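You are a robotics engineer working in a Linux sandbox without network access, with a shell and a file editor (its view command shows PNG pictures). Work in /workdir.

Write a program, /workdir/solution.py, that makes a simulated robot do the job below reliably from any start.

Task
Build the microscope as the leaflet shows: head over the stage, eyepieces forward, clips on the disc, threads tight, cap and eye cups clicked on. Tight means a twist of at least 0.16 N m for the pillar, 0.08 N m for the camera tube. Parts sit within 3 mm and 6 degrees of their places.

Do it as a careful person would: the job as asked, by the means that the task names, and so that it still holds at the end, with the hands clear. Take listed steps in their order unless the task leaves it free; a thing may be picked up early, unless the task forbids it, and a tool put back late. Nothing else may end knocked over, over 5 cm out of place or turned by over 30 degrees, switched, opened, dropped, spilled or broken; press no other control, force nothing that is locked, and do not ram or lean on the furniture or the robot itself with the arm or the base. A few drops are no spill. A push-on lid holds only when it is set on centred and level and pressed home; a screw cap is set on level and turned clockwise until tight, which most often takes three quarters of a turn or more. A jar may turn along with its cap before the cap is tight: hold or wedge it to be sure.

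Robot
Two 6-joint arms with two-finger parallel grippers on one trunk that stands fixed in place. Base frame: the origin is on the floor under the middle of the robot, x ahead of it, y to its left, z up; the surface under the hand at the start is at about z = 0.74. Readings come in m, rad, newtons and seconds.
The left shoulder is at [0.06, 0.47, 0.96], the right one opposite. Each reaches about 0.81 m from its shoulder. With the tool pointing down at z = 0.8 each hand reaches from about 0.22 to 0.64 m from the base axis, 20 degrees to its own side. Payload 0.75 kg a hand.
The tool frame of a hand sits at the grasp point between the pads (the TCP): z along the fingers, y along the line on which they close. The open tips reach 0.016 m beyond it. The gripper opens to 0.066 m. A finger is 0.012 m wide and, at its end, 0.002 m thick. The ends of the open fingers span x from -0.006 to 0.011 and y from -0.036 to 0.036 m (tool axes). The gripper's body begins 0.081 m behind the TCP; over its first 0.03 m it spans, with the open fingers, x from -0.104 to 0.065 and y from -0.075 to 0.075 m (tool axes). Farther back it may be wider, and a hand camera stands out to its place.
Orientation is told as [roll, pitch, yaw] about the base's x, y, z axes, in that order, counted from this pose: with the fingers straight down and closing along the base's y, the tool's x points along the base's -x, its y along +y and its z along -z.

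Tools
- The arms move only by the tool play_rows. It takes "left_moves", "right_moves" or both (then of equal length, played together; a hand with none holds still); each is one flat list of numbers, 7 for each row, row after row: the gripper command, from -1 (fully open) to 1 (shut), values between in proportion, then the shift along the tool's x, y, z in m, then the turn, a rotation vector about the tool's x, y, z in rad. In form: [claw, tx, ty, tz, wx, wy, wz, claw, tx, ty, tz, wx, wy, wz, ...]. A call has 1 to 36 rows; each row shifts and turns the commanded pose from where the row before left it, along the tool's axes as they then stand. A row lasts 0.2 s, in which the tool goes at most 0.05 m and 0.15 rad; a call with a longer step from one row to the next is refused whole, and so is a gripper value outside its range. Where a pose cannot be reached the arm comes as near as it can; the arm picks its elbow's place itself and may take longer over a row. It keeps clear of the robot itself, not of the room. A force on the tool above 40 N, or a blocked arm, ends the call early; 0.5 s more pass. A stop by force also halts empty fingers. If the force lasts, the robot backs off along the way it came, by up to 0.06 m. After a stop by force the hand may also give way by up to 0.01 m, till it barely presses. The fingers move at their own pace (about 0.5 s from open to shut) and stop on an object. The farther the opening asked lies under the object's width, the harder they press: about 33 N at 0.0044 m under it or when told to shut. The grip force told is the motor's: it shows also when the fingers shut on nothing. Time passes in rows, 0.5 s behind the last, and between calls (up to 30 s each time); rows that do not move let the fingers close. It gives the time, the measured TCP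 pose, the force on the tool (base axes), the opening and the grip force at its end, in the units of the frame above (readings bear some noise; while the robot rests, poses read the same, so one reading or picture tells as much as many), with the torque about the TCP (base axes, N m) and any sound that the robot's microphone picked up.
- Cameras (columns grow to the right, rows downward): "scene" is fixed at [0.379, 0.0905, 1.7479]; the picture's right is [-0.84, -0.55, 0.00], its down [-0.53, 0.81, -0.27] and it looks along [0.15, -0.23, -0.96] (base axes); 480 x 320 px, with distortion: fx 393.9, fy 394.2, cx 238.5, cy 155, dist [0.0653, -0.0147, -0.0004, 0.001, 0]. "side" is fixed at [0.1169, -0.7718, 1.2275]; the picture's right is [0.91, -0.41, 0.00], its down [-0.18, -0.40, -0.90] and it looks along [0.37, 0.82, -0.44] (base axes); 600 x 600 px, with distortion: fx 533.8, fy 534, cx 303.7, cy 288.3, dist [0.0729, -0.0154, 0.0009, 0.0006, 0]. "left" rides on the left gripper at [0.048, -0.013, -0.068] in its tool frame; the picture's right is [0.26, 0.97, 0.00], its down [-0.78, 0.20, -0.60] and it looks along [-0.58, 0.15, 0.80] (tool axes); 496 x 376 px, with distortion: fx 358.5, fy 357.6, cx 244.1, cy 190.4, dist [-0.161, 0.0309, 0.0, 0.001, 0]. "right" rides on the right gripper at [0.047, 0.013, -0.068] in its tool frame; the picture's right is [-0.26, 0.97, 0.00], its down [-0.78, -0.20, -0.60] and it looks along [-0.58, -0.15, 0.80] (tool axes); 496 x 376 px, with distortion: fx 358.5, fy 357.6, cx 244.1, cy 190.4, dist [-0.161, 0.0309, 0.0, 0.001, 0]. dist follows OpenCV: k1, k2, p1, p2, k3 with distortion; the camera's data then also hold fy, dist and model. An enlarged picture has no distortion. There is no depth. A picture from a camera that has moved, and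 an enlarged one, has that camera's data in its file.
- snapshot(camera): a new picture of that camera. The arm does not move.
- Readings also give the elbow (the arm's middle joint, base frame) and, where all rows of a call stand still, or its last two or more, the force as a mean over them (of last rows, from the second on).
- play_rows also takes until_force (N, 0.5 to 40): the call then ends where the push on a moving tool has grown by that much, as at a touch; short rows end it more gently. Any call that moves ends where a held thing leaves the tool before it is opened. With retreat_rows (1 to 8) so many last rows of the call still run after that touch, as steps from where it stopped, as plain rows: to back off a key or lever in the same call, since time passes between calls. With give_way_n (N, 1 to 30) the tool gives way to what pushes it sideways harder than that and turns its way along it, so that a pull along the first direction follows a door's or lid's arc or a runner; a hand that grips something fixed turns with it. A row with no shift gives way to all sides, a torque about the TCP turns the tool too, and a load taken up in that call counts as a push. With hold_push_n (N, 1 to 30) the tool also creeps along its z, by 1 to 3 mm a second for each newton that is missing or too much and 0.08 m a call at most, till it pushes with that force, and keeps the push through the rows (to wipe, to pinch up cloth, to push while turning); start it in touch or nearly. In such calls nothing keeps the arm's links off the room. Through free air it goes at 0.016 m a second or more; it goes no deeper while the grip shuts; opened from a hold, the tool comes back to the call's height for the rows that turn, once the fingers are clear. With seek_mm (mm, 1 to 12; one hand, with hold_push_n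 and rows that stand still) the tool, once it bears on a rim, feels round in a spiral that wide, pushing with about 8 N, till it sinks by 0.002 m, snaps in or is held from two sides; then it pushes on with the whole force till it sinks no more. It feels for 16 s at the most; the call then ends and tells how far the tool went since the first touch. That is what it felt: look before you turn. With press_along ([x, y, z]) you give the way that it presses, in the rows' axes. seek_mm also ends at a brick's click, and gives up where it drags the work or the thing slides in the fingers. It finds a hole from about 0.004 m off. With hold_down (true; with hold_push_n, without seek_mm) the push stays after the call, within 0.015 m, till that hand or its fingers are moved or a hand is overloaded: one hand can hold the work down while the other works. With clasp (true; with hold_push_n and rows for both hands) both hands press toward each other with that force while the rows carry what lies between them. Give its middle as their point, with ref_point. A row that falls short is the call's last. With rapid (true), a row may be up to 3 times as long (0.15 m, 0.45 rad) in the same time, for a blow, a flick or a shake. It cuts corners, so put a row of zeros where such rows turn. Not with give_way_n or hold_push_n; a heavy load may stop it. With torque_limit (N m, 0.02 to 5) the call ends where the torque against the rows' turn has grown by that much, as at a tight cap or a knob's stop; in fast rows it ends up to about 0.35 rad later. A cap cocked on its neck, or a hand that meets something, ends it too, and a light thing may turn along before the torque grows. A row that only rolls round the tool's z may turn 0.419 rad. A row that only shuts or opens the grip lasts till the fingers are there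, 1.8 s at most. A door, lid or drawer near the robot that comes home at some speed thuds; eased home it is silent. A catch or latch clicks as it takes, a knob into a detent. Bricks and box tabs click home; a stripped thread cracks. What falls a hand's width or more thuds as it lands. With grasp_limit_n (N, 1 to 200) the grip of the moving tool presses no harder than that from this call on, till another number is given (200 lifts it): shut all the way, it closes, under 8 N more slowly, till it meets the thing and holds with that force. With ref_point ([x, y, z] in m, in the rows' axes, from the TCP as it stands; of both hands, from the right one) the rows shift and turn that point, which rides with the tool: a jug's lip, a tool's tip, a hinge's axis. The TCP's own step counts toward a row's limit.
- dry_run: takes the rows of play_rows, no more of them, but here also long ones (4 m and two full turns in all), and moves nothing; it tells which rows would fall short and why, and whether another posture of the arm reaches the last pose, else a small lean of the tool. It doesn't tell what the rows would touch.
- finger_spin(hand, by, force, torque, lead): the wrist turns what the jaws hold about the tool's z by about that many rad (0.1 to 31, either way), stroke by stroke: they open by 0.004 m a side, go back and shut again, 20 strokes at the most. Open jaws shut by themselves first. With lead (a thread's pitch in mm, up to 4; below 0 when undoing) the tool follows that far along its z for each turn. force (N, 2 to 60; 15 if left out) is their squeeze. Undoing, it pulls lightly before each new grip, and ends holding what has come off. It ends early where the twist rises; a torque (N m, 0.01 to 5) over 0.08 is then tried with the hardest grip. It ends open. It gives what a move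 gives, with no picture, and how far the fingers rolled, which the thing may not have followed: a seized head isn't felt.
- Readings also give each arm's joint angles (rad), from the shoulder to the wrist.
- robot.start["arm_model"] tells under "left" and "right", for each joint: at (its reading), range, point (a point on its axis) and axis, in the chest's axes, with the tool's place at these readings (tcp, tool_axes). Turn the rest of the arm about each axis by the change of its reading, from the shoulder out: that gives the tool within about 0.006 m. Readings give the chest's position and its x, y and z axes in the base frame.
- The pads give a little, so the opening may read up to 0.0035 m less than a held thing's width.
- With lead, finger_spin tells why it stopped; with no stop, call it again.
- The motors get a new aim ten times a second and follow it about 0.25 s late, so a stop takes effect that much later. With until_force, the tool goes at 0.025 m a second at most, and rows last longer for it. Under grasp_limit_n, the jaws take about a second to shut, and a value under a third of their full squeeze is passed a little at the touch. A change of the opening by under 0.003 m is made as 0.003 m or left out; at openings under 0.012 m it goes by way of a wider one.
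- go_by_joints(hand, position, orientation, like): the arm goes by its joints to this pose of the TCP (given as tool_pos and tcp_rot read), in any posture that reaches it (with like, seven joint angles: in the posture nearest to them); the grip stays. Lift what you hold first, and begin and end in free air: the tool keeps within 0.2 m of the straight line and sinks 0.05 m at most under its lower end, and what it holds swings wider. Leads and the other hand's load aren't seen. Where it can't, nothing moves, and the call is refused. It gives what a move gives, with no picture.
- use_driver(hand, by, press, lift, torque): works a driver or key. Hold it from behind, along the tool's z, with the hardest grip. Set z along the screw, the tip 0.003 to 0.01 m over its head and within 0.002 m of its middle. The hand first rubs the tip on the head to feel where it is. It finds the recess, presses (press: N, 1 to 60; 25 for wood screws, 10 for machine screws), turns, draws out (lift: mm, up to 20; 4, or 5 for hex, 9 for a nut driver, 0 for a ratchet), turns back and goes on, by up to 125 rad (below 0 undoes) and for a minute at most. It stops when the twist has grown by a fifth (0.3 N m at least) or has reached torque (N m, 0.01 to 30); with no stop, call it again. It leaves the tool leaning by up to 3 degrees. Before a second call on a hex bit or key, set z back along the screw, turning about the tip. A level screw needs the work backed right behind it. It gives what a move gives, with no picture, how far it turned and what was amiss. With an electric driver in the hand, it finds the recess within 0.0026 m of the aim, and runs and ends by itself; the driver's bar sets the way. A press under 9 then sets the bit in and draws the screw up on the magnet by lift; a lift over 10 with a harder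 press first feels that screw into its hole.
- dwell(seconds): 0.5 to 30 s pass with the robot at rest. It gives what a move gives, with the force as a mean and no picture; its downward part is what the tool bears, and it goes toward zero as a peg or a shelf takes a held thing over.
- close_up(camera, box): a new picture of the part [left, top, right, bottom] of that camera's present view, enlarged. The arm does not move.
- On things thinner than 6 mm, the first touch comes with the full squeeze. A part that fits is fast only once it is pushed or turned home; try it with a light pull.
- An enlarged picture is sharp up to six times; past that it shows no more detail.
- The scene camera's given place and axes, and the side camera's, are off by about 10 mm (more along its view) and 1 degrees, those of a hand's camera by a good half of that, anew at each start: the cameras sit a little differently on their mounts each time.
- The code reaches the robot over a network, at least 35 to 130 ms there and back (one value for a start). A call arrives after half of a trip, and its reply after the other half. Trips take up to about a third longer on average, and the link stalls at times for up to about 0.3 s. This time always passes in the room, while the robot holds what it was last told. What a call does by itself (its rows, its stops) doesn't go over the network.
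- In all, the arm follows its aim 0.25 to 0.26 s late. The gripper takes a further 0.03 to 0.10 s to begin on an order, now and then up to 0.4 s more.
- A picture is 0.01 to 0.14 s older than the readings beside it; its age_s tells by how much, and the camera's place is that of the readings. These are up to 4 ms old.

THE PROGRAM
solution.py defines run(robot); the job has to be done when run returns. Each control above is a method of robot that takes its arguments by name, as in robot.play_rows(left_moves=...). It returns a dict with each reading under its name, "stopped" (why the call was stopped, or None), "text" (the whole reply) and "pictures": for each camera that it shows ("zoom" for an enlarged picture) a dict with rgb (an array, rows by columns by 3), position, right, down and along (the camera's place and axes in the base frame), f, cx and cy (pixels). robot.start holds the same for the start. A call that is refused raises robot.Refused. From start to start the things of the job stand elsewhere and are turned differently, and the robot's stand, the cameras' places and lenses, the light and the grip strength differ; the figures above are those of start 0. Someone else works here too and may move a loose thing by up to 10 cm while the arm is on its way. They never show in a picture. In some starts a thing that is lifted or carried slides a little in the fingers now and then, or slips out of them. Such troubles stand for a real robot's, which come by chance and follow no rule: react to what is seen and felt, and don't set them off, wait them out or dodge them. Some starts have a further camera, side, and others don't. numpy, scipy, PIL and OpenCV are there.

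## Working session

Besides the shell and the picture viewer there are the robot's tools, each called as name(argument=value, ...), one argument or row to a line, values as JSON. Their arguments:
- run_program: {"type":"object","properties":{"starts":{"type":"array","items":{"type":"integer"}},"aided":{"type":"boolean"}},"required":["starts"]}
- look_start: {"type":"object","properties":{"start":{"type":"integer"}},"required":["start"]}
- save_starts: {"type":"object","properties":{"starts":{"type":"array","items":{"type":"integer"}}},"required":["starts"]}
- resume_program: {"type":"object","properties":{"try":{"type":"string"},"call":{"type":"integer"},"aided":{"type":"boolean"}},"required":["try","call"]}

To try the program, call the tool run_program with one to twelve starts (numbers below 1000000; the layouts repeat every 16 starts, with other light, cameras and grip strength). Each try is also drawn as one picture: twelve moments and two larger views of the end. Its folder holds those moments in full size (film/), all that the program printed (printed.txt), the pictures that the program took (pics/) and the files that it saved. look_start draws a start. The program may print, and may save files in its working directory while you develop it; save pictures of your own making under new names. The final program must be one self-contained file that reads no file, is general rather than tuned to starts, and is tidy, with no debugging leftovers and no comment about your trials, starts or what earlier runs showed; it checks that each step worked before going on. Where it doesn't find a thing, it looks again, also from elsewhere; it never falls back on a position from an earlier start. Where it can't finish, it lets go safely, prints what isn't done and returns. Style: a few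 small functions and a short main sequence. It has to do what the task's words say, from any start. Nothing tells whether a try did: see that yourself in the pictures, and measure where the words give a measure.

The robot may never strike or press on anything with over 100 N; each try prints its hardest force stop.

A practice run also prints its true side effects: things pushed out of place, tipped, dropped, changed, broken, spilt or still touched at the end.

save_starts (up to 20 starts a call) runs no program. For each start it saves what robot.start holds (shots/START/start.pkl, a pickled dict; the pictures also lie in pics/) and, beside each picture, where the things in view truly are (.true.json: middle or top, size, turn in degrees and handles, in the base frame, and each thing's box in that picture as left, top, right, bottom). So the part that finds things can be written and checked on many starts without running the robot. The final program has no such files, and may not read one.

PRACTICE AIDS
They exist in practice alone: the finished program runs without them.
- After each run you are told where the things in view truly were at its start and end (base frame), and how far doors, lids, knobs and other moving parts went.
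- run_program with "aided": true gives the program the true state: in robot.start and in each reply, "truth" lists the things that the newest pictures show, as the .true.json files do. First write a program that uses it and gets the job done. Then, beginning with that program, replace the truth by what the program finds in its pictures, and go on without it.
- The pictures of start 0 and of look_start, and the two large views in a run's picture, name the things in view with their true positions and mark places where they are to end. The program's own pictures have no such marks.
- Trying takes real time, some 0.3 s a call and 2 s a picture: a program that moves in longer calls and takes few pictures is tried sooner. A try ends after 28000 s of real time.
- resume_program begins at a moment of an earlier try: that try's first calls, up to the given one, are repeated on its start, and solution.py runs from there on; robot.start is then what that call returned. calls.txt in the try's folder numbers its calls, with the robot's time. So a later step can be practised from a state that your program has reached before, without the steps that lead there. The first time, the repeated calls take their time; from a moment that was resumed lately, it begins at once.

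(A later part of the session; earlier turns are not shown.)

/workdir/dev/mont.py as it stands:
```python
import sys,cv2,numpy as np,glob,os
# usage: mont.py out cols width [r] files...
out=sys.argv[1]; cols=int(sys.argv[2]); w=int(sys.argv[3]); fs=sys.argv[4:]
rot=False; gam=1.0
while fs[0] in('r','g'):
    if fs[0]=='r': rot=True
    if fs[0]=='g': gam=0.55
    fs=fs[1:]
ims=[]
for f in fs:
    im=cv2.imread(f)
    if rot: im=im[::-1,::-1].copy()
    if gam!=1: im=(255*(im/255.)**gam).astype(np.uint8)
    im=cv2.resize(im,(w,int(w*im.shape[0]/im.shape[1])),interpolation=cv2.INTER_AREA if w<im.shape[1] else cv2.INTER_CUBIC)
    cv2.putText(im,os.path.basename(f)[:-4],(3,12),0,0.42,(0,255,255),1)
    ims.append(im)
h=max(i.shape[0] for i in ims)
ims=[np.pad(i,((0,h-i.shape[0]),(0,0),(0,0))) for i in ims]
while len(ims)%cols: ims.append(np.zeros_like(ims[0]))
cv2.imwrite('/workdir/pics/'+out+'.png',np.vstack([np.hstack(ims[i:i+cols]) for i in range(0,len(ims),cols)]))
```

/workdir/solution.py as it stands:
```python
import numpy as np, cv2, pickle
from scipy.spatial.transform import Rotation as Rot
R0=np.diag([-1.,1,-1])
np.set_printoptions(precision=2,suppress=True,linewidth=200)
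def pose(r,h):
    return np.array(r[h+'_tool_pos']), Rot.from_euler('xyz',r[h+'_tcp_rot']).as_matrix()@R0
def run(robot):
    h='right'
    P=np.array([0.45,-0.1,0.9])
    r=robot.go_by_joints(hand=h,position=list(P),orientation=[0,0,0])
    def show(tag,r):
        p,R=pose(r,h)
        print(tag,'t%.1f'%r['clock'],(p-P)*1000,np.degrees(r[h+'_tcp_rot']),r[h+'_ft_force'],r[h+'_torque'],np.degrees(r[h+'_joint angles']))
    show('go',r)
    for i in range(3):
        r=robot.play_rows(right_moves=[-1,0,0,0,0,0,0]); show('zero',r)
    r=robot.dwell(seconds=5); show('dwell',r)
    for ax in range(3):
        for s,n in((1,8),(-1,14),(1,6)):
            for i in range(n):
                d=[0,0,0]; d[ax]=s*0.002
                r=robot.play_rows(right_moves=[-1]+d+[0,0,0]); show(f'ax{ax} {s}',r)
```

```bash
cd /workdir; cat runs/005*/printed.txt | sed 's/  */ /g' | cut -c1-150
```

```text
go t1.3 [-3.2 -5.1 -6.9] [-0.97 0.92 0. ] [-3.8, -5.0, -1.1] [-0.03, 0.07, -0.02] [43.37 40.91 0. 59.7 0. 80.79 43.32]
zero t2.1 [-2.5 -4. -7.4] [-0.86 0.8 0. ] [-4.6, -3.7, -0.3] [-0.05, 0.05, 0.0] [43.37 41.08 0. 59.3 0. 80.79 43.37]
zero t2.9 [-2.4 -3.9 -7.3] [-0.8 0.8 0. ] [-4.4, -3.5, -1.4] [-0.04, 0.06, 0.01] [43.37 41.08 0. 59.3 0. 80.67 43.37]
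zero t3.7 [-2.3 -3.7 -7.3] [-0.8 0.69 0. ] [-5.2, -4.3, -0.4] [-0.05, 0.07, 0.0] [43.37 41.2 0. 59.19 0. 80.67 43.37]
dwell t9.3 [-1.7 -2.6 -6.9] [-0.74 0.57 0. ] [-2.6, -2.6, -0.6] [0.01, 0.06, 0.01] [43.37 41.31 0. 59.01 -0.11 80.67 43.37]
ax0 1 t10.0 [-2.1 -1.9 -7. ] [-0.63 0.57 0. ] [1.0, -0.4, 1.7] [-0.06, 0.03, -0.02] [43.49 41.31 0. 59.01 -0.11 80.62 43.49]
ax0 1 t10.8 [ -4.2 -1.8 -10.5] [-0.8 0.69 0. ] [3.3, 1.8, 1.9] [-0.06, 0.03, 0.0] [43.72 41.31 0. 59.59 -0.11 80.21 43.6 ]
ax0 1 t11.6 [ -6.8 -1.9 -14. ] [-1.09 0.97 0. ] [2.7, 2.2, 1.4] [-0.06, 0.03, -0.04] [43.89 41.31 0. 60.22 -0.11 79.98 43.77]
ax0 1 t12.4 [ -8.8 -2.8 -17.3] [-1.38 1.26 0. ] [3.8, 3.8, 0.2] [-0.07, 0.06, 0.02] [44. 41.31 0. 60.91 -0.11 79.7 43.89]
ax0 1 t13.2 [-10.5 -2.9 -19.6] [-1.49 1.49 0. ] [3.9, 3.4, 1.3] [-0.05, 0.06, 0.0] [44.12 41.31 0. 61.31 -0.11 79.53 44. ]
ax0 1 t13.9 [-13.5 -3.1 -23.2] [-1.89 1.78 0. ] [4.3, 4.9, -0.1] [-0.08, 0.08, 0.0] [44.29 41.31 0. 62.11 -0.11 79.18 44.18]
ax0 1 t14.7 [-16.2 -3.4 -26.3] [-2.12 2.01 0. ] [4.9, 5.4, 0.2] [-0.05, 0.1, -0.01] [44.4 41.31 0. 62.91 -0.11 78.78 44.29]
ax0 1 t15.5 [-18. -3.3 -26.3] [-2.01 2.01 0. ] [4.4, 4.9, -0.5] [-0.06, 0.08, 0.0] [44.58 40.91 0. 63.43 -0.11 78.5 44.52]
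ax0 -1 t16.3 [-18.1 -3.4 -26.1] [-2.01 1.89 0. ] [-0.2, -1.7, -1.6] [0.07, -0.06, -0.02] [44.58 40.91 0. 63.48 -0.11 78.5 44.52]
ax0 -1 t17.1 [-17.3 -2.9 -23.4] [-1.89 1.78 0. ] [-2.0, -2.0, -1.4] [0.1, -0.03, 0.02] [44.58 40.79 0. 63.08 -0.11 78.78 44.52]
ax0 -1 t17.8 [-15.3 -2.8 -21.3] [-1.72 1.6 0. ] [-3.0, -2.0, -0.9] [0.09, -0.04, -0.03] [44.52 40.79 0. 62.68 -0.11 78.9 44.4 ]
ax0 -1 t18.6 [-12.8 -2. -17.2] [-1.38 1.26 0. ] [-3.0, -2.1, -2.2] [0.08, -0.03, -0.01] [44.29 40.79 0. 61.88 -0.11 79.3 44.18]
ax0 -1 t19.4 [-10. -1.4 -13. ] [-1.09 1.03 0.11] [-2.6, -2.8, -0.4] [0.07, -0.08, -0.01] [44.12 40.68 0. 61.08 -0.11 79.7 44. ]
ax0 -1 t20.2 [-7.5 -1. -9.3] [-0.8 0.74 0.11] [-4.7, -3.3, -0.4] [0.1, -0.04, -0.01] [44. 40.68 0. 60.39 -0.11 79.98 43.89]
ax0 -1 t21.0 [-5.4 -1.1 -7.4] [-0.57 0.52 0.11] [-5.5, -4.7, -1.1] [0.06, -0.05, -0.02] [43.77 40.79 0. 59.87 -0.11 80.1 43.72]
ax0 -1 t21.8 [-3.1 -1.3 -7.5] [-0.69 0.52 0. ] [-4.8, -4.1, -0.6] [0.04, -0.04, -0.03] [43.72 41.2 0. 59.3 -0.11 80.39 43.6 ]
ax0 -1 t22.5 [-1.3 -1.4 -7.6] [-0.69 0.52 0. ] [-5.4, -5.1, -0.5] [0.05, -0.07, -0.02] [43.49 41.48 0. 58.73 -0.11 80.67 43.49]
ax0 -1 t23.3 [ 0.2 -1.5 -8. ] [-0.69 0.63 0. ] [-5.7, -4.0, 0.4] [0.07, -0.08, -0.02] [43.37 41.83 0. 58.21 -0.11 80.9 43.37]
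ax0 -1 t24.1 [ 2.5 -2.1 -8. ] [-0.69 0.63 0. ] [-5.5, -4.7, -0.8] [0.09, -0.05, 0.0] [43.2 42.23 0. 57.58 -0.11 81.19 43.2 ]
ax0 -1 t24.9 [ 4.7 -1. -7.3] [-0.69 0.52 0. ] [-4.9, -5.4, -0.5] [0.08, -0.02, 0.02] [43.09 42.69 0. 56.49 -0.11 81.7 43.09]
ax0 -1 t25.6 [ 6.7 -1.4 -6.9] [-0.69 0.52 0. ] [-5.0, -4.8, 0.0] [0.06, -0.04, -0.01] [42.97 42.97 0. 55.81 -0.11 82.1 42.91]
ax0 -1 t26.4 [ 8.4 -1.1 -7.4] [-0.69 0.52 0. ] [-5.8, -4.1, -1.5] [0.08, -0.05, -0.03] [42.8 43.37 0. 55.18 -0.11 82.28 42.8 ]
ax0 1 t27.2 [ 8.7 -0.9 -7.7] [-0.57 0.52 0. ] [3.5, 1.5, 2.4] [-0.08, 0.02, -0.02] [42.8 43.37 0. 55.12 -0.11 82.28 42.8 ]
ax0 1 t28.0 [ 8. -1.3 -8.9] [-0.69 0.63 0. ] [2.7, 2.3, 0.6] [-0.05, 0.08, 0.01] [42.8 43.49 0. 55.41 -0.11 82.22 42.8 ]
ax0 1 t28.8 [ 5.5 -2.4 -14.2] [-1.09 0.97 0. ] [2.9, 2.5, 1.2] [-0.04, 0.06, 0.03] [42.91 43.49 0. 56.38 -0.11 81.7 42.91]
ax0 1 t29.5 [ 3.3 -3.5 -18.3] [-1.43 1.26 0. ] [4.2, 3.7, 0.3] [-0.07, 0.07, 0.02] [42.97 43.49 0. 57.12 -0.11 81.3 42.97]
ax0 1 t30.3 [ 1.3 -2.9 -20.4] [-1.6 1.49 0. ] [3.6, 2.4, -1.2] [-0.02, 0.04, 0.0] [43.2 43.49 0. 57.52 -0.11 81.19 43.2 ]
ax0 1 t31.1 [ -1.9 -2.8 -24.1] [-1.89 1.78 0. ] [5.1, 4.2, 0.0] [-0.03, 0.09, 0.05] [43.37 43.49 0. 58.21 -0.11 80.9 43.37]
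ax1 1 t31.9 [ -2.9 -1.6 -23.9] [-1.89 1.78 0. ] [1.8, 1.4, -1.0] [0.0, -0.02, 0.0] [43.6 43.49 0. 58.33 -0.11 80.79 43.6 ]
ax1 1 t32.7 [ -3.8 -0.2 -22.4] [-1.78 1.66 0. ] [-1.8, -2.2, -1.4] [0.07, -0.05, 0.03] [43.77 43.49 0. 57.98 -0.11 81.07 43.72]
ax1 1 t33.4 [ -3.4 1.6 -20.2] [-1.6 1.55 0. ] [-4.0, -1.6, -0.8] [0.06, -0.07, 0.04] [43.89 43.37 0. 57.58 -0.11 81.19 43.77]
ax1 1 t34.2 [ -2.2 3.7 -16.1] [-1.32 1.2 0.11] [-3.5, -4.0, 0.1] [0.05, -0.05, 0.02] [44. 43.37 0. 56.78 -0.11 81.59 43.89]
ax1 1 t35.0 [ -2.2 6. -12.4] [-1.09 0.92 0.06] [-3.6, -3.8, -1.6] [0.07, -0.06, 0.02] [44.12 43.37 0. 56.09 -0.11 81.88 44. ]
ax1 1 t35.8 [-1.4 8.8 -8.2] [-0.69 0.63 0.11] [-4.1, -4.4, -1.3] [0.03, -0.03, -0.01] [44.29 43.37 0. 55.29 -0.11 82.22 44.18]
ax1 1 t36.5 [-0.8 10.2 -7.8] [-0.69 0.63 0.11] [-4.7, -4.6, -0.5] [0.04, -0.04, 0.02] [44.4 43.77 0. 54.49 -0.11 82.62 44.29]
ax1 1 t37.3 [-0.8 13. -7.3] [-0.69 0.63 0. ] [-5.8, -4.7, -1.0] [0.08, -0.02, 0.01] [44.58 44.18 0. 53.57 -0.11 83.08 44.52]
ax1 -1 t38.1 [-0.7 13.2 -7.3] [-0.69 0.52 0. ] [0.5, 0.6, 1.4] [-0.02, 0.05, -0.04] [44.58 44.29 0. 53.51 -0.11 83.08 44.52]
ax1 -1 t38.9 [ -1.7 12.6 -10.3] [-0.92 0.69 0. ] [3.1, 1.9, 0.6] [-0.04, 0.07, -0.01] [44.58 44.29 0. 54.09 -0.11 82.79 44.52]
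ax1 -1 t39.7 [ -2.7 10.6 -14.2] [-1.2 1.03 0. ] [2.8, 3.1, 0.8] [-0.09, 0.03, -0.01] [44.52 44.29 0. 54.77 -0.11 82.39 44.52]
ax1 -1 t40.5 [ -3.2 7.8 -18.7] [-1.49 1.32 0. ] [2.8, 4.1, 0.9] [-0.07, 0.08, 0.0] [44.4 44.29 0. 55.58 -0.11 81.99 44.29]
ax1 -1 t41.2 [ -2.9 4.7 -22.1] [-1.72 1.6 0. ] [4.7, 4.7, 1.0] [-0.02, 0.04, 0.0] [44.12 44.29 0. 56.32 -0.11 81.7 44. ]
ax1 -1 t42.0 [ -4. 2.5 -26.1] [-2.12 1.89 0. ] [5.3, 4.9, 0.2] [-0.04, 0.09, -0.01] [44. 44.29 0. 57.18 -0.11 81.42 43.89]
ax1 -1 t42.8 [ -4.4 0.4 -27.8] [-2.18 2.12 0. ] [5.9, 5.6, -1.0] [-0.1, 0.08, 0.02] [43.89 44.12 0. 57.81 -0.11 81.07 43.77]
ax1 -1 t43.6 [ -3.7 -1.7 -27.9] [-2.12 2.01 0. ] [5.3, 4.9, 0.6] [-0.03, 0.05, -0.01] [43.72 43.89 0. 58.33 -0.11 80.79 43.6 ]
ax1 -1 t44.4 [ -3.6 -3.4 -27. ] [-2.12 2.01 0. ] [4.5, 5.1, -0.6] [-0.06, 0.09, -0.02] [43.49 43.49 0. 58.9 -0.11 80.62 43.49]
ax1 -1 t45.1 [ -3.5 -5.3 -27.6] [-2.12 2.01 0. ] [4.4, 4.2, -0.3] [-0.06, 0.04, 0.03] [43.37 43.2 0. 59.59 -0.11 80.21 43.37]
ax1 -1 t45.9 [ -3.7 -7.7 -27. ] [-2.12 2.01 0. ] [5.7, 4.9, -0.9] [-0.05, 0.09, -0.01] [43.2 42.69 0. 60.28 -0.11 79.93 43.2 ]
ax1 -1 t46.7 [ -4. -9.8 -27.5] [-2.12 2.01 0. ] [5.3, 5.8, -1.1] [-0.04, 0.06, -0.01] [43.09 42.4 0. 61.02 -0.11 79.58 43.09]
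ax1 -1 t47.5 [ -4.4 -10.7 -27.1] [-2.12 2.01 0. ] [5.2, 4.6, -0.4] [-0.05, 0.05, 0.02] [42.97 42.23 0. 61.31 -0.11 79.53 42.97]
ax1 -1 t48.3 [ -4.1 -13.8 -26.8] [-2.12 2.01 0. ] [4.7, 5.6, 0.0] [-0.02, 0.04, 0.0] [42.69 41.71 0. 62.11 -0.11 79.13 42.69]
ax1 1 t49.0 [ -4.1 -14. -26.6] [-2.01 2.01 0. ] [-0.1, 1.0, -2.0] [0.04, -0.06, 0.01] [42.69 41.6 0. 62.22 -0.11 79.13 42.69]
ax1 1 t49.8 [ -2.9 -12.8 -23.8] [-1.89 1.78 0. ] [-2.2, -2.0, -1.5] [0.05, -0.07, 0.02] [42.69 41.6 0. 61.71 -0.11 79.41 42.69]
ax1 1 t50.6 [ -1.8 -11.2 -20.5] [-1.6 1.49 0. ] [-1.8, -2.7, -0.8] [0.01, -0.04, -0.04] [42.8 41.6 0. 61.02 -0.11 79.58 42.8 ]
ax1 1 t51.4 [ -2.4 -8.9 -18.2] [-1.49 1.38 0. ] [-1.9, -2.2, -0.9] [0.07, -0.07, 0.02] [42.97 41.6 0. 60.62 -0.11 79.81 42.97]
ax1 1 t52.2 [ -2.3 -6.2 -15.5] [-1.2 1.09 0. ] [-4.1, -2.9, -1.2] [0.03, -0.08, 0.02] [43.2 41.6 0. 60.1 -0.11 79.98 43.2 ]
ax1 1 t53.0 [ -2.3 -4. -12.9] [-1.09 0.92 0. ] [-2.8, -2.9, -0.1] [0.04, -0.04, 0.05] [43.37 41.6 0. 59.59 -0.11 80.27 43.37]
ax2 1 t53.7 [ -1.9 -3.3 -12. ] [-0.92 0.8 0. ] [-4.6, -3.7, -0.6] [0.05, -0.04, 0.01] [43.37 41.6 0. 59.42 -0.11 80.27 43.37]
ax2 1 t54.5 [ -1.8 -3.1 -12. ] [-0.92 0.8 0. ] [-2.9, -2.1, 0.4] [-0.04, 0.02, 0.04] [43.49 41.6 0. 59.3 -0.11 80.27 43.37]
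ax2 1 t55.4 [ -0.9 -2. -12.1] [-0.57 0.52 0. ] [0.0, 0.2, 2.0] [-0.04, 0.06, 0.02] [43.49 41.6 0. 59.3 -0.11 79.93 43.37]
ax2 1 t56.2 [ -0.8 -1.9 -13.4] [-0.57 0.4 0. ] [1.2, 1.1, 1.5] [-0.04, 0.07, 0.03] [43.49 41.71 0. 59.59 -0.11 79.53 43.37]
ax2 1 t57.0 [ -0.8 -1.8 -13.8] [-0.46 0.4 0. ] [0.4, 0.2, 0.8] [-0.07, 0.05, 0.01] [43.49 41.71 0. 59.59 -0.11 79.41 43.37]
ax2 1 t57.8 [ 0. -0.7 -14.5] [-0.29 0.11 0. ] [0.4, -0.1, 1.5] [-0.06, 0.06, 0.01] [43.49 41.71 0. 59.59 -0.11 79.01 43.37]
ax2 1 t58.6 [ 0.1 -0.8 -15.9] [-0.29 0.11 0. ] [0.7, 0.8, 1.8] [-0.07, 0.08, -0.03] [43.49 41.83 0. 59.82 -0.11 78.72 43.37]
ax2 1 t59.3 [ 0.2 -0.6 -17.3] [-0.29 0.11 0. ] [2.2, 1.2, 1.9] [-0.06, 0.09, -0.03] [43.49 41.88 0. 59.87 -0.11 78.5 43.37]
ax2 -1 t60.1 [ 0.1 -0.7 -17.7] [-0.29 0.11 0. ] [-0.1, -1.0, 0.9] [-0.02, -0.01, -0.04] [43.49 41.88 0. 59.87 -0.11 78.5 43.37]
ax2 -1 t60.9 [ -0.4 -1.4 -18.2] [-0.52 0.29 0. ] [-3.6, -2.9, -0.7] [0.06, -0.05, 0.02] [43.49 42. 0. 59.87 -0.11 78.78 43.37]
ax2 -1 t61.7 [ -0.7 -1.5 -18.3] [-0.63 0.4 0. ] [-1.8, -1.5, -1.0] [0.08, -0.1, -0.01] [43.49 42. 0. 59.87 -0.11 78.9 43.37]
ax2 -1 t62.5 [ -1.3 -2.2 -18.4] [-0.69 0.63 0. ] [-1.1, -0.9, 1.1] [0.05, -0.05, 0.0] [43.49 42. 0. 59.87 -0.11 79.13 43.37]
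ax2 -1 t63.2 [ -2.4 -3. -18.1] [-0.97 0.92 0. ] [-3.7, -3.8, -1.0] [0.04, -0.04, 0.04] [43.49 42. 0. 59.87 -0.11 79.53 43.37]
ax2 -1 t64.0 [ -2.7 -3.1 -17.2] [-1.09 0.97 0. ] [-4.1, -3.4, -1.8] [0.07, -0.07, -0.06] [43.49 42. 0. 59.7 -0.11 79.81 43.37]
ax2 -1 t64.8 [ -2.3 -2.9 -15.5] [-1.09 0.97 0. ] [-4.2, -2.5, -0.8] [0.07, -0.04, 0.02] [43.49 42. 0. 59.3 -0.11 80.21 43.37]
ax2 -1 t65.6 [ -2.4 -3. -15.3] [-1.2 0.97 0. ] [-0.9, -0.9, -0.6] [0.07, -0.03, 0.02] [43.49 42. 0. 59.3 -0.11 80.27 43.37]
ax2 -1 t66.3 [ -3.1 -3.5 -14. ] [-1.32 1.2 0. ] [-3.5, -3.6, -1.7] [0.07, -0.06, 0.03] [43.49 42. 0. 59.07 -0.11 80.67 43.37]
ax2 -1 t67.1 [ -3.1 -3.4 -12.3] [-1.38 1.2 0. ] [-2.5, -3.3, -1.2] [0.03, -0.06, 0.01] [43.49 42. 0. 58.79 -0.11 81.07 43.37]
ax2 -1 t67.9 [ -3. -3.4 -11.2] [-1.38 1.26 0. ] [-3.0, -4.1, -2.4] [0.06, -0.03, -0.03] [43.49 42. 0. 58.61 -0.11 81.42 43.37]
ax2 -1 t68.7 [-3. -3.5 -9.7] [-1.38 1.26 0. ] [-1.9, -4.0, -2.6] [0.02, -0.05, 0.0] [43.49 41.88 0. 58.33 -0.11 81.7 43.37]
ax2 -1 t69.5 [-3. -3.3 -8. ] [-1.49 1.32 0. ] [-3.1, -3.5, -0.6] [0.08, -0.04, -0.04] [43.49 41.88 0. 57.98 -0.11 81.99 43.37]
ax2 -1 t70.2 [-3. -3.1 -6.3] [-1.49 1.38 0. ] [-2.5, -2.7, -2.3] [0.09, -0.04, -0.01] [43.49 41.88 0. 57.7 -0.11 82.51 43.37]
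ax2 1 t71.0 [-2.6 -2.7 -6.1] [-1.38 1.32 0. ] [0.9, 0.9, -0.5] [-0.03, 0.06, 0.01] [43.49 41.88 0. 57.58 -0.11 82.39 43.37]
ax2 1 t71.8 [-2. -2.3 -6.3] [-1.32 1.09 0. ] [2.5, 1.7, 1.0] [-0.07, 0.1, -0.04] [43.49 41.88 0. 57.7 -0.11 82.1 43.37]
ax2 1 t72.6 [-1.5 -1.8 -6.4] [-1.09 1.03 0. ] [2.0, 1.1, 0.3] [-0.07, 0.07, -0.03] [43.49 41.88 0. 57.7 -0.11 81.88 43.37]
ax2 1 t73.4 [-1.1 -1.4 -6.4] [-0.97 0.92 0. ] [0.5, 1.0, -0.1] [-0.04, 0.05, -0.01] [43.49 41.88 0. 57.7 -0.11 81.7 43.37]
ax2 1 t74.2 [-0.8 -1. -7.4] [-0.92 0.74 0. ] [2.6, 2.2, 0.7] [-0.07, 0.07, -0.02] [43.49 41.88 0. 57.93 -0.11 81.42 43.37]
ax2 1 t74.9 [ -1.1 -1.4 -10.2] [-0.92 0.8 0. ] [2.4, 2.6, 1.1] [-0.07, 0.05, -0.01] [43.49 42. 0. 58.38 -0.11 80.9 43.37]
```

```bash
cd /workdir; cat > dev/kin.py <<'E'
import numpy as np
from scipy.spatial.transform import Rotation as Rot
R0=np.diag([-1.,1,-1])
def frame(p=(0,0,0),R=np.eye(3)):
    T=np.eye(4); T[:3,:3]=R; T[:3,3]=p; return T
def rv(v): return Rot.from_rotvec(v).as_matrix()
def inv(T): return frame(-T[:3,:3].T@T[:3,3],T[:3,:3].T)
def read(r,h): return frame(r[h+'_tool_pos'],Rot.from_euler('xyz',r[h+'_tcp_rot']).as_matrix()@R0)
def gap(A,B): return np.r_[B[:3,3]-A[:3,3],Rot.from_matrix(B[:3,:3]@A[:3,:3].T).as_rotvec()]
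J=[0,1,3,4,5,6]
class Chain:
    def __init__(s,start,h):
        m=start['arm_model'][h]
        C=frame(start['chest position'],np.array(start['chest axes']).T)
        s.q0=np.array(m['at'])[J]; s.range=np.array(m['range'])[J]
        s.pt=np.array(m['point'])[J]@C[:3,:3].T+C[:3,3]
        ax=np.array(m['axis'])[J]@C[:3,:3].T; s.ax=ax/np.linalg.norm(ax,axis=1)[:,None]
        s.T0=C@frame(m['tcp'],Rot.from_matrix(np.array(m['tool_axes']).T).as_matrix())
    def fk(s,q,jac=False):
        T=np.eye(4); A=[];P=[]
        for a,p,d in zip(s.ax,s.pt,q-s.q0):
            A.append(T[:3,:3]@a); P.append(T[:3,:3]@p+T[:3,3])
            R=rv(a*d); T=T@frame(p-R@p,R)
        T=T@s.T0
        if jac:
            A=np.array(A);P=np.array(P)
            return T,np.vstack([np.cross(A,T[:3,3]-P).T,A.T]),P
        return T
    def ik(s,T,q):
        q=np.array(q,float)
        for i in range(40):
            F,Jm,_=s.fk(q,True); e=gap(F,T)
            if abs(e).max()<1e-7: break
            d=np.linalg.solve(Jm.T@Jm+1e-7*np.eye(6),Jm.T@e); q+=d*min(1,0.4/abs(d).max())
        return q
def tool(p,heading,tilt,roll=0):
    "fingers tilted from straight down toward heading"
    return frame(p,rv([0,0,heading])@rv([0,-tilt,0])@R0@rv([0,0,roll]))
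def rpy(T): return Rot.from_matrix(T[:3,:3]@R0).as_euler('xyz')
E
cat > dev/expB.py <<'E'
import pickle,cv2
def proj(p,X):
    d=np.array(X)-p['position']
    return np.array([p['cx']+p['f']*(d@p['right'])/(d@p['along']),p['cy']+p['f']*(d@p['down'])/(d@p['along'])])
def run(robot):
    st=robot.start; rng=np.random.default_rng(0)
    base=[t for t in st['truth'] if t['name']=='microscope base'][0]; B=np.array(base['centre'])
    log=[]
    park={'left':tool([0.3,0.35,1.05],0,0),'right':tool([0.3,-0.4,1.05],0,0)}
    for h in park: robot.go_by_joints(hand=h,position=list(park[h][:3,3]),orientation=list(rpy(park[h])))
    for h,sy in(('right',-0.47),('left',0.47)):
        ch=Chain(st,h); n=0
        head0=np.arctan2(B[1]-sy,B[0]-.06)
        while n<16:
            T=tool([0,0,0],head0+rng.uniform(-.9,.9),rng.uniform(-0.15,0.7))
            cam=np.array([0.047,0.013*(1 if h=='right' else -1),-0.068]); al=np.array([-.58,-.15*(1 if h=='right' else -1),.8])
            T[:3,3]=B-T[:3,:3]@(cam+al*rng.uniform(0.2,0.33))
            if T[2,3]<0.87: continue
            q=ch.ik(T,ch.q0)
            if abs(gap(ch.fk(q),T)).max()>1e-4 or q[2]<0.4 or (q<ch.range[:,0]).any() or (q>ch.range[:,1]).any(): continue
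            try: robot.go_by_joints(hand=h,position=list(T[:3,3]),orientation=list(rpy(T)),like=list(np.insert(q,2,0)))
            except robot.Refused as e: continue
            r=robot.dwell(seconds=1.0)
            z=robot.close_up(camera=h,box=[0,0,496,376])['pictures']['zoom']
            e=dict(h=h,cmd=T,r={k:v for k,v in r.items() if k not in('pictures','truth')},pic=z)
            if n<2: e['snap']=robot.snapshot(camera=h)['pictures'][h]
            log.append(e); n+=1
        robot.go_by_joints(hand=h,position=list(park[h][:3,3]),orientation=list(rpy(park[h])))
    pickle.dump(dict(start=st,log=log),open('log.pkl','wb'))
E
cat dev/kin.py dev/expB.py > solution.py
```

```text
(no output)
```

run_program(
  starts=[4,13],
  aided=true,
)

```text
start 4: the program ran to its end; ended at 113 s after 104 calls; force stops 0; side effects: none; picture: runs/006_start4/film.png
truly, at the start (base frame, m): microscope base middle [0.507, -0.052, 0.759], turned -94.0 degrees; stage disc middle [0.266, 0.066, 0.744], turned -88.0 degrees; stage clip middle [0.339, 0.054, 0.759], turned 174.0 degrees; stage clip middle [0.335, 0.008, 0.759], turned 174.0 degrees; stop collar middle [0.266, -0.06, 0.747], turned -91.0 degrees; focus arm middle [0.532, -0.208, 0.766], turned -76.0 degrees; microscope head middle [0.523, 0.112, 0.8], turned -93.0 degrees; eyepiece middle [0.345, -0.051, 0.765], turned -96.0 degrees; eyepiece middle [0.339, -0.111, 0.765], turned -96.0 degrees; microscope camera middle [0.656, -0.223, 0.767], turned -93.0 degrees; pillar middle [0.661, 0.095, 0.837], turned -53.0 degrees; pillar cap middle [0.359, -0.184, 0.748], turned -83.0 degrees; eye cup middle [0.239, -0.165, 0.748], turned -67.0 degrees; eye cup middle [0.253, -0.246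, 0.748], turned -98.0 degrees; camera tube middle [0.367, -0.259, 0.762], turned -97.0 degrees; eyepiece rest middle [0.347, -0.031, 0.748], turned -96.0 degrees
truly, at the end (base frame, m): microscope base middle [0.507, -0.052, 0.759], turned -94.0 degrees; stage disc middle [0.266, 0.066, 0.744], turned -88.0 degrees; stage clip middle [0.339, 0.054, 0.759], turned 174.0 degrees; stage clip middle [0.335, 0.008, 0.759], turned 174.0 degrees; stop collar middle [0.266, -0.06, 0.747], turned -91.0 degrees; focus arm middle [0.532, -0.208, 0.766], turned -76.0 degrees; microscope head middle [0.522, 0.106, 0.8], turned -129.0 degrees; eyepiece middle [0.345, -0.051, 0.765], turned -96.0 degrees; eyepiece middle [0.339, -0.111, 0.765], turned -96.0 degrees; microscope camera middle [0.656, -0.223, 0.767], turned -93.0 degrees; pillar middle [0.661, 0.095, 0.837], turned -53.0 degrees; pillar cap middle [0.359, -0.184, 0.748], turned -83.0 degrees; eye cup middle [0.239, -0.165, 0.748], turned -67.0 degrees; eye cup middle [0.253, -0.246, 0.748], turned -98.0 degrees; camera tube middle [0.367, -0.259, 0.762], turned -97.0 degrees; logic board middle [0.53, 0.22, 0.753], turned -90.0 degrees

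start 13: the program ran to its end; ended at 114 s after 104 calls; force stops 0; side effects: none; picture: runs/006_start13/film.png
truly, at the start (base frame, m): microscope base middle [0.514, -0.059, 0.759], turned -91.0 degrees; stage disc middle [0.239, 0.054, 0.744], turned -94.0 degrees; stage clip middle [0.333, 0.083, 0.759], turned 175.0 degrees; stage clip middle [0.329, 0.037, 0.759], turned 175.0 degrees; stop collar middle [0.261, -0.069, 0.747], turned -98.0 degrees; focus arm middle [0.522, -0.216, 0.766], turned -75.0 degrees; microscope head middle [0.501, 0.11, 0.8], turned -92.0 degrees; eyepiece middle [0.339, -0.022, 0.765], turned -95.0 degrees; eyepiece middle [0.334, -0.082, 0.765], turned -95.0 degrees; microscope camera middle [0.664, -0.142, 0.767], turned -91.0 degrees; pillar middle [0.631, 0.097, 0.837], turned -104.0 degrees; pillar cap middle [0.248, -0.126, 0.748], turned -68.0 degrees; eye cup middle [0.255, -0.213, 0.748], turned -103.0 degrees; eye cup middle [0.378, -0.261, 0.748], turned -85.0 degrees; camera tube middle [0.351, -0.167, 0.762], turned -75.0 degrees; eyepiece rest middle [0.341, -0.002, 0.748], turned -95.0 degrees
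truly, at the end (base frame, m): microscope base middle [0.514, -0.059, 0.759], turned -91.0 degrees; stage disc middle [0.239, 0.054, 0.744], turned -94.0 degrees; stage clip middle [0.333, 0.083, 0.759], turned 175.0 degrees; stage clip middle [0.329, 0.037, 0.759], turned 175.0 degrees; stop collar middle [0.261, -0.069, 0.747], turned -98.0 degrees; focus arm middle [0.522, -0.216, 0.766], turned -75.0 degrees; microscope head middle [0.552, 0.15, 0.8], turned -102.0 degrees; eyepiece middle [0.339, -0.022, 0.765], turned -95.0 degrees; eyepiece middle [0.334, -0.082, 0.765], turned -95.0 degrees; microscope camera middle [0.664, -0.142, 0.767], turned -91.0 degrees; pillar middle [0.631, 0.097, 0.837], turned -104.0 degrees; pillar cap middle [0.248, -0.126, 0.748], turned -68.0 degrees; eye cup middle [0.255, -0.213, 0.748], turned -103.0 degrees; eye cup middle [0.378, -0.261, 0.748], turned -85.0 degrees; camera tube middle [0.351, -0.167, 0.762], turned -75.0 degrees; logic board middle [0.53, 0.22, 0.753], turned -90.0 degrees
```

```bash
cd /workdir; ls runs; python3 - <<'E'
import pickle,cv2,glob,numpy as np
d=pickle.load(open(glob.glob('runs/006*/log.pkl')[0],'rb'))
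L=d['log']
ims=[L[0]['snap']['rgb'],L[0]['pic']['rgb'],L[2]['pic']['rgb'],L[17]['snap']['rgb'],L[17]['pic']['rgb'],L[20]['pic']['rgb']]
print([i.shape for i in ims], {k:v for k,v in L[0]['pic'].items() if k!='rgb'})
ims=[cv2.resize(i,(496,376)) for i in ims]
cv2.imwrite('pics/a.png',np.vstack([np.hstack(ims[:3]),np.hstack(ims[3:])])[:,:,::-1])
E
```

```text
002_start4
003_start4
004_start20
005_start4
006_start13
006_start4
[(376, 496, 3), (375, 496, 3), (375, 496, 3), (376, 496, 3), (375, 496, 3), (375, 496, 3)] {'position': array([ 0.4387, -0.1849,  1.008 ]), 'right': array([-0.9051,  0.4246, -0.0204]), 'down': array([0.3615, 0.794 , 0.4887]), 'along': array([ 0.2237,  0.4349, -0.8722]), 'f': 310.4, 'cx': 244.3, 'cy': 190.1, 'age_s': 0.033}
```

View /workdir/pics/a.png

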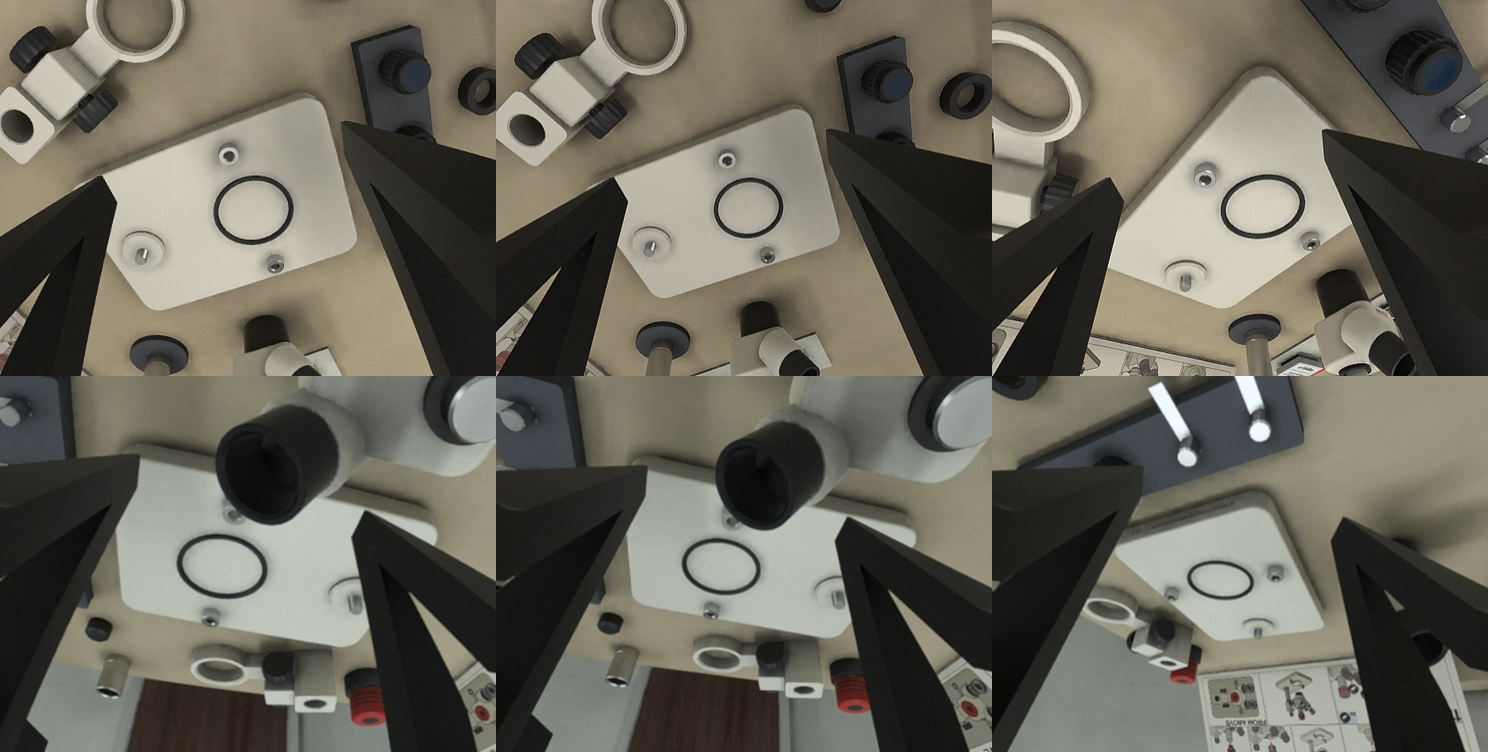

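```bash
cd /workdir
python3 - <<'E'
import json,cv2,numpy as np,sys
sys.path.insert(0,'dev')
from kin import *
import glob,pickle
# rectify base from side zoom, start 4
p=json.load(open('runs/003_start4/pics/001_zoom.json')); im=cv2.imread('runs/003_start4/pics/001_zoom.png')
d=pickle.load(open('runs/006_start4/log.pkl','rb')); P=d['log'][0]['pic']; im=P['rgb'][:,:,::-1].copy()
# homography from plate edges by hand is not needed: show enlarged
cv2.imwrite('pics/a.png',cv2.resize(im[80:320,90:360],None,fx=4,fy=4,interpolation=cv2.INTER_CUBIC))
E
python3 dev/mont.py b 2 900 runs/003_start4/s_00*.png runs/003_start4/s_06*.png
```

```text
(no output)
```

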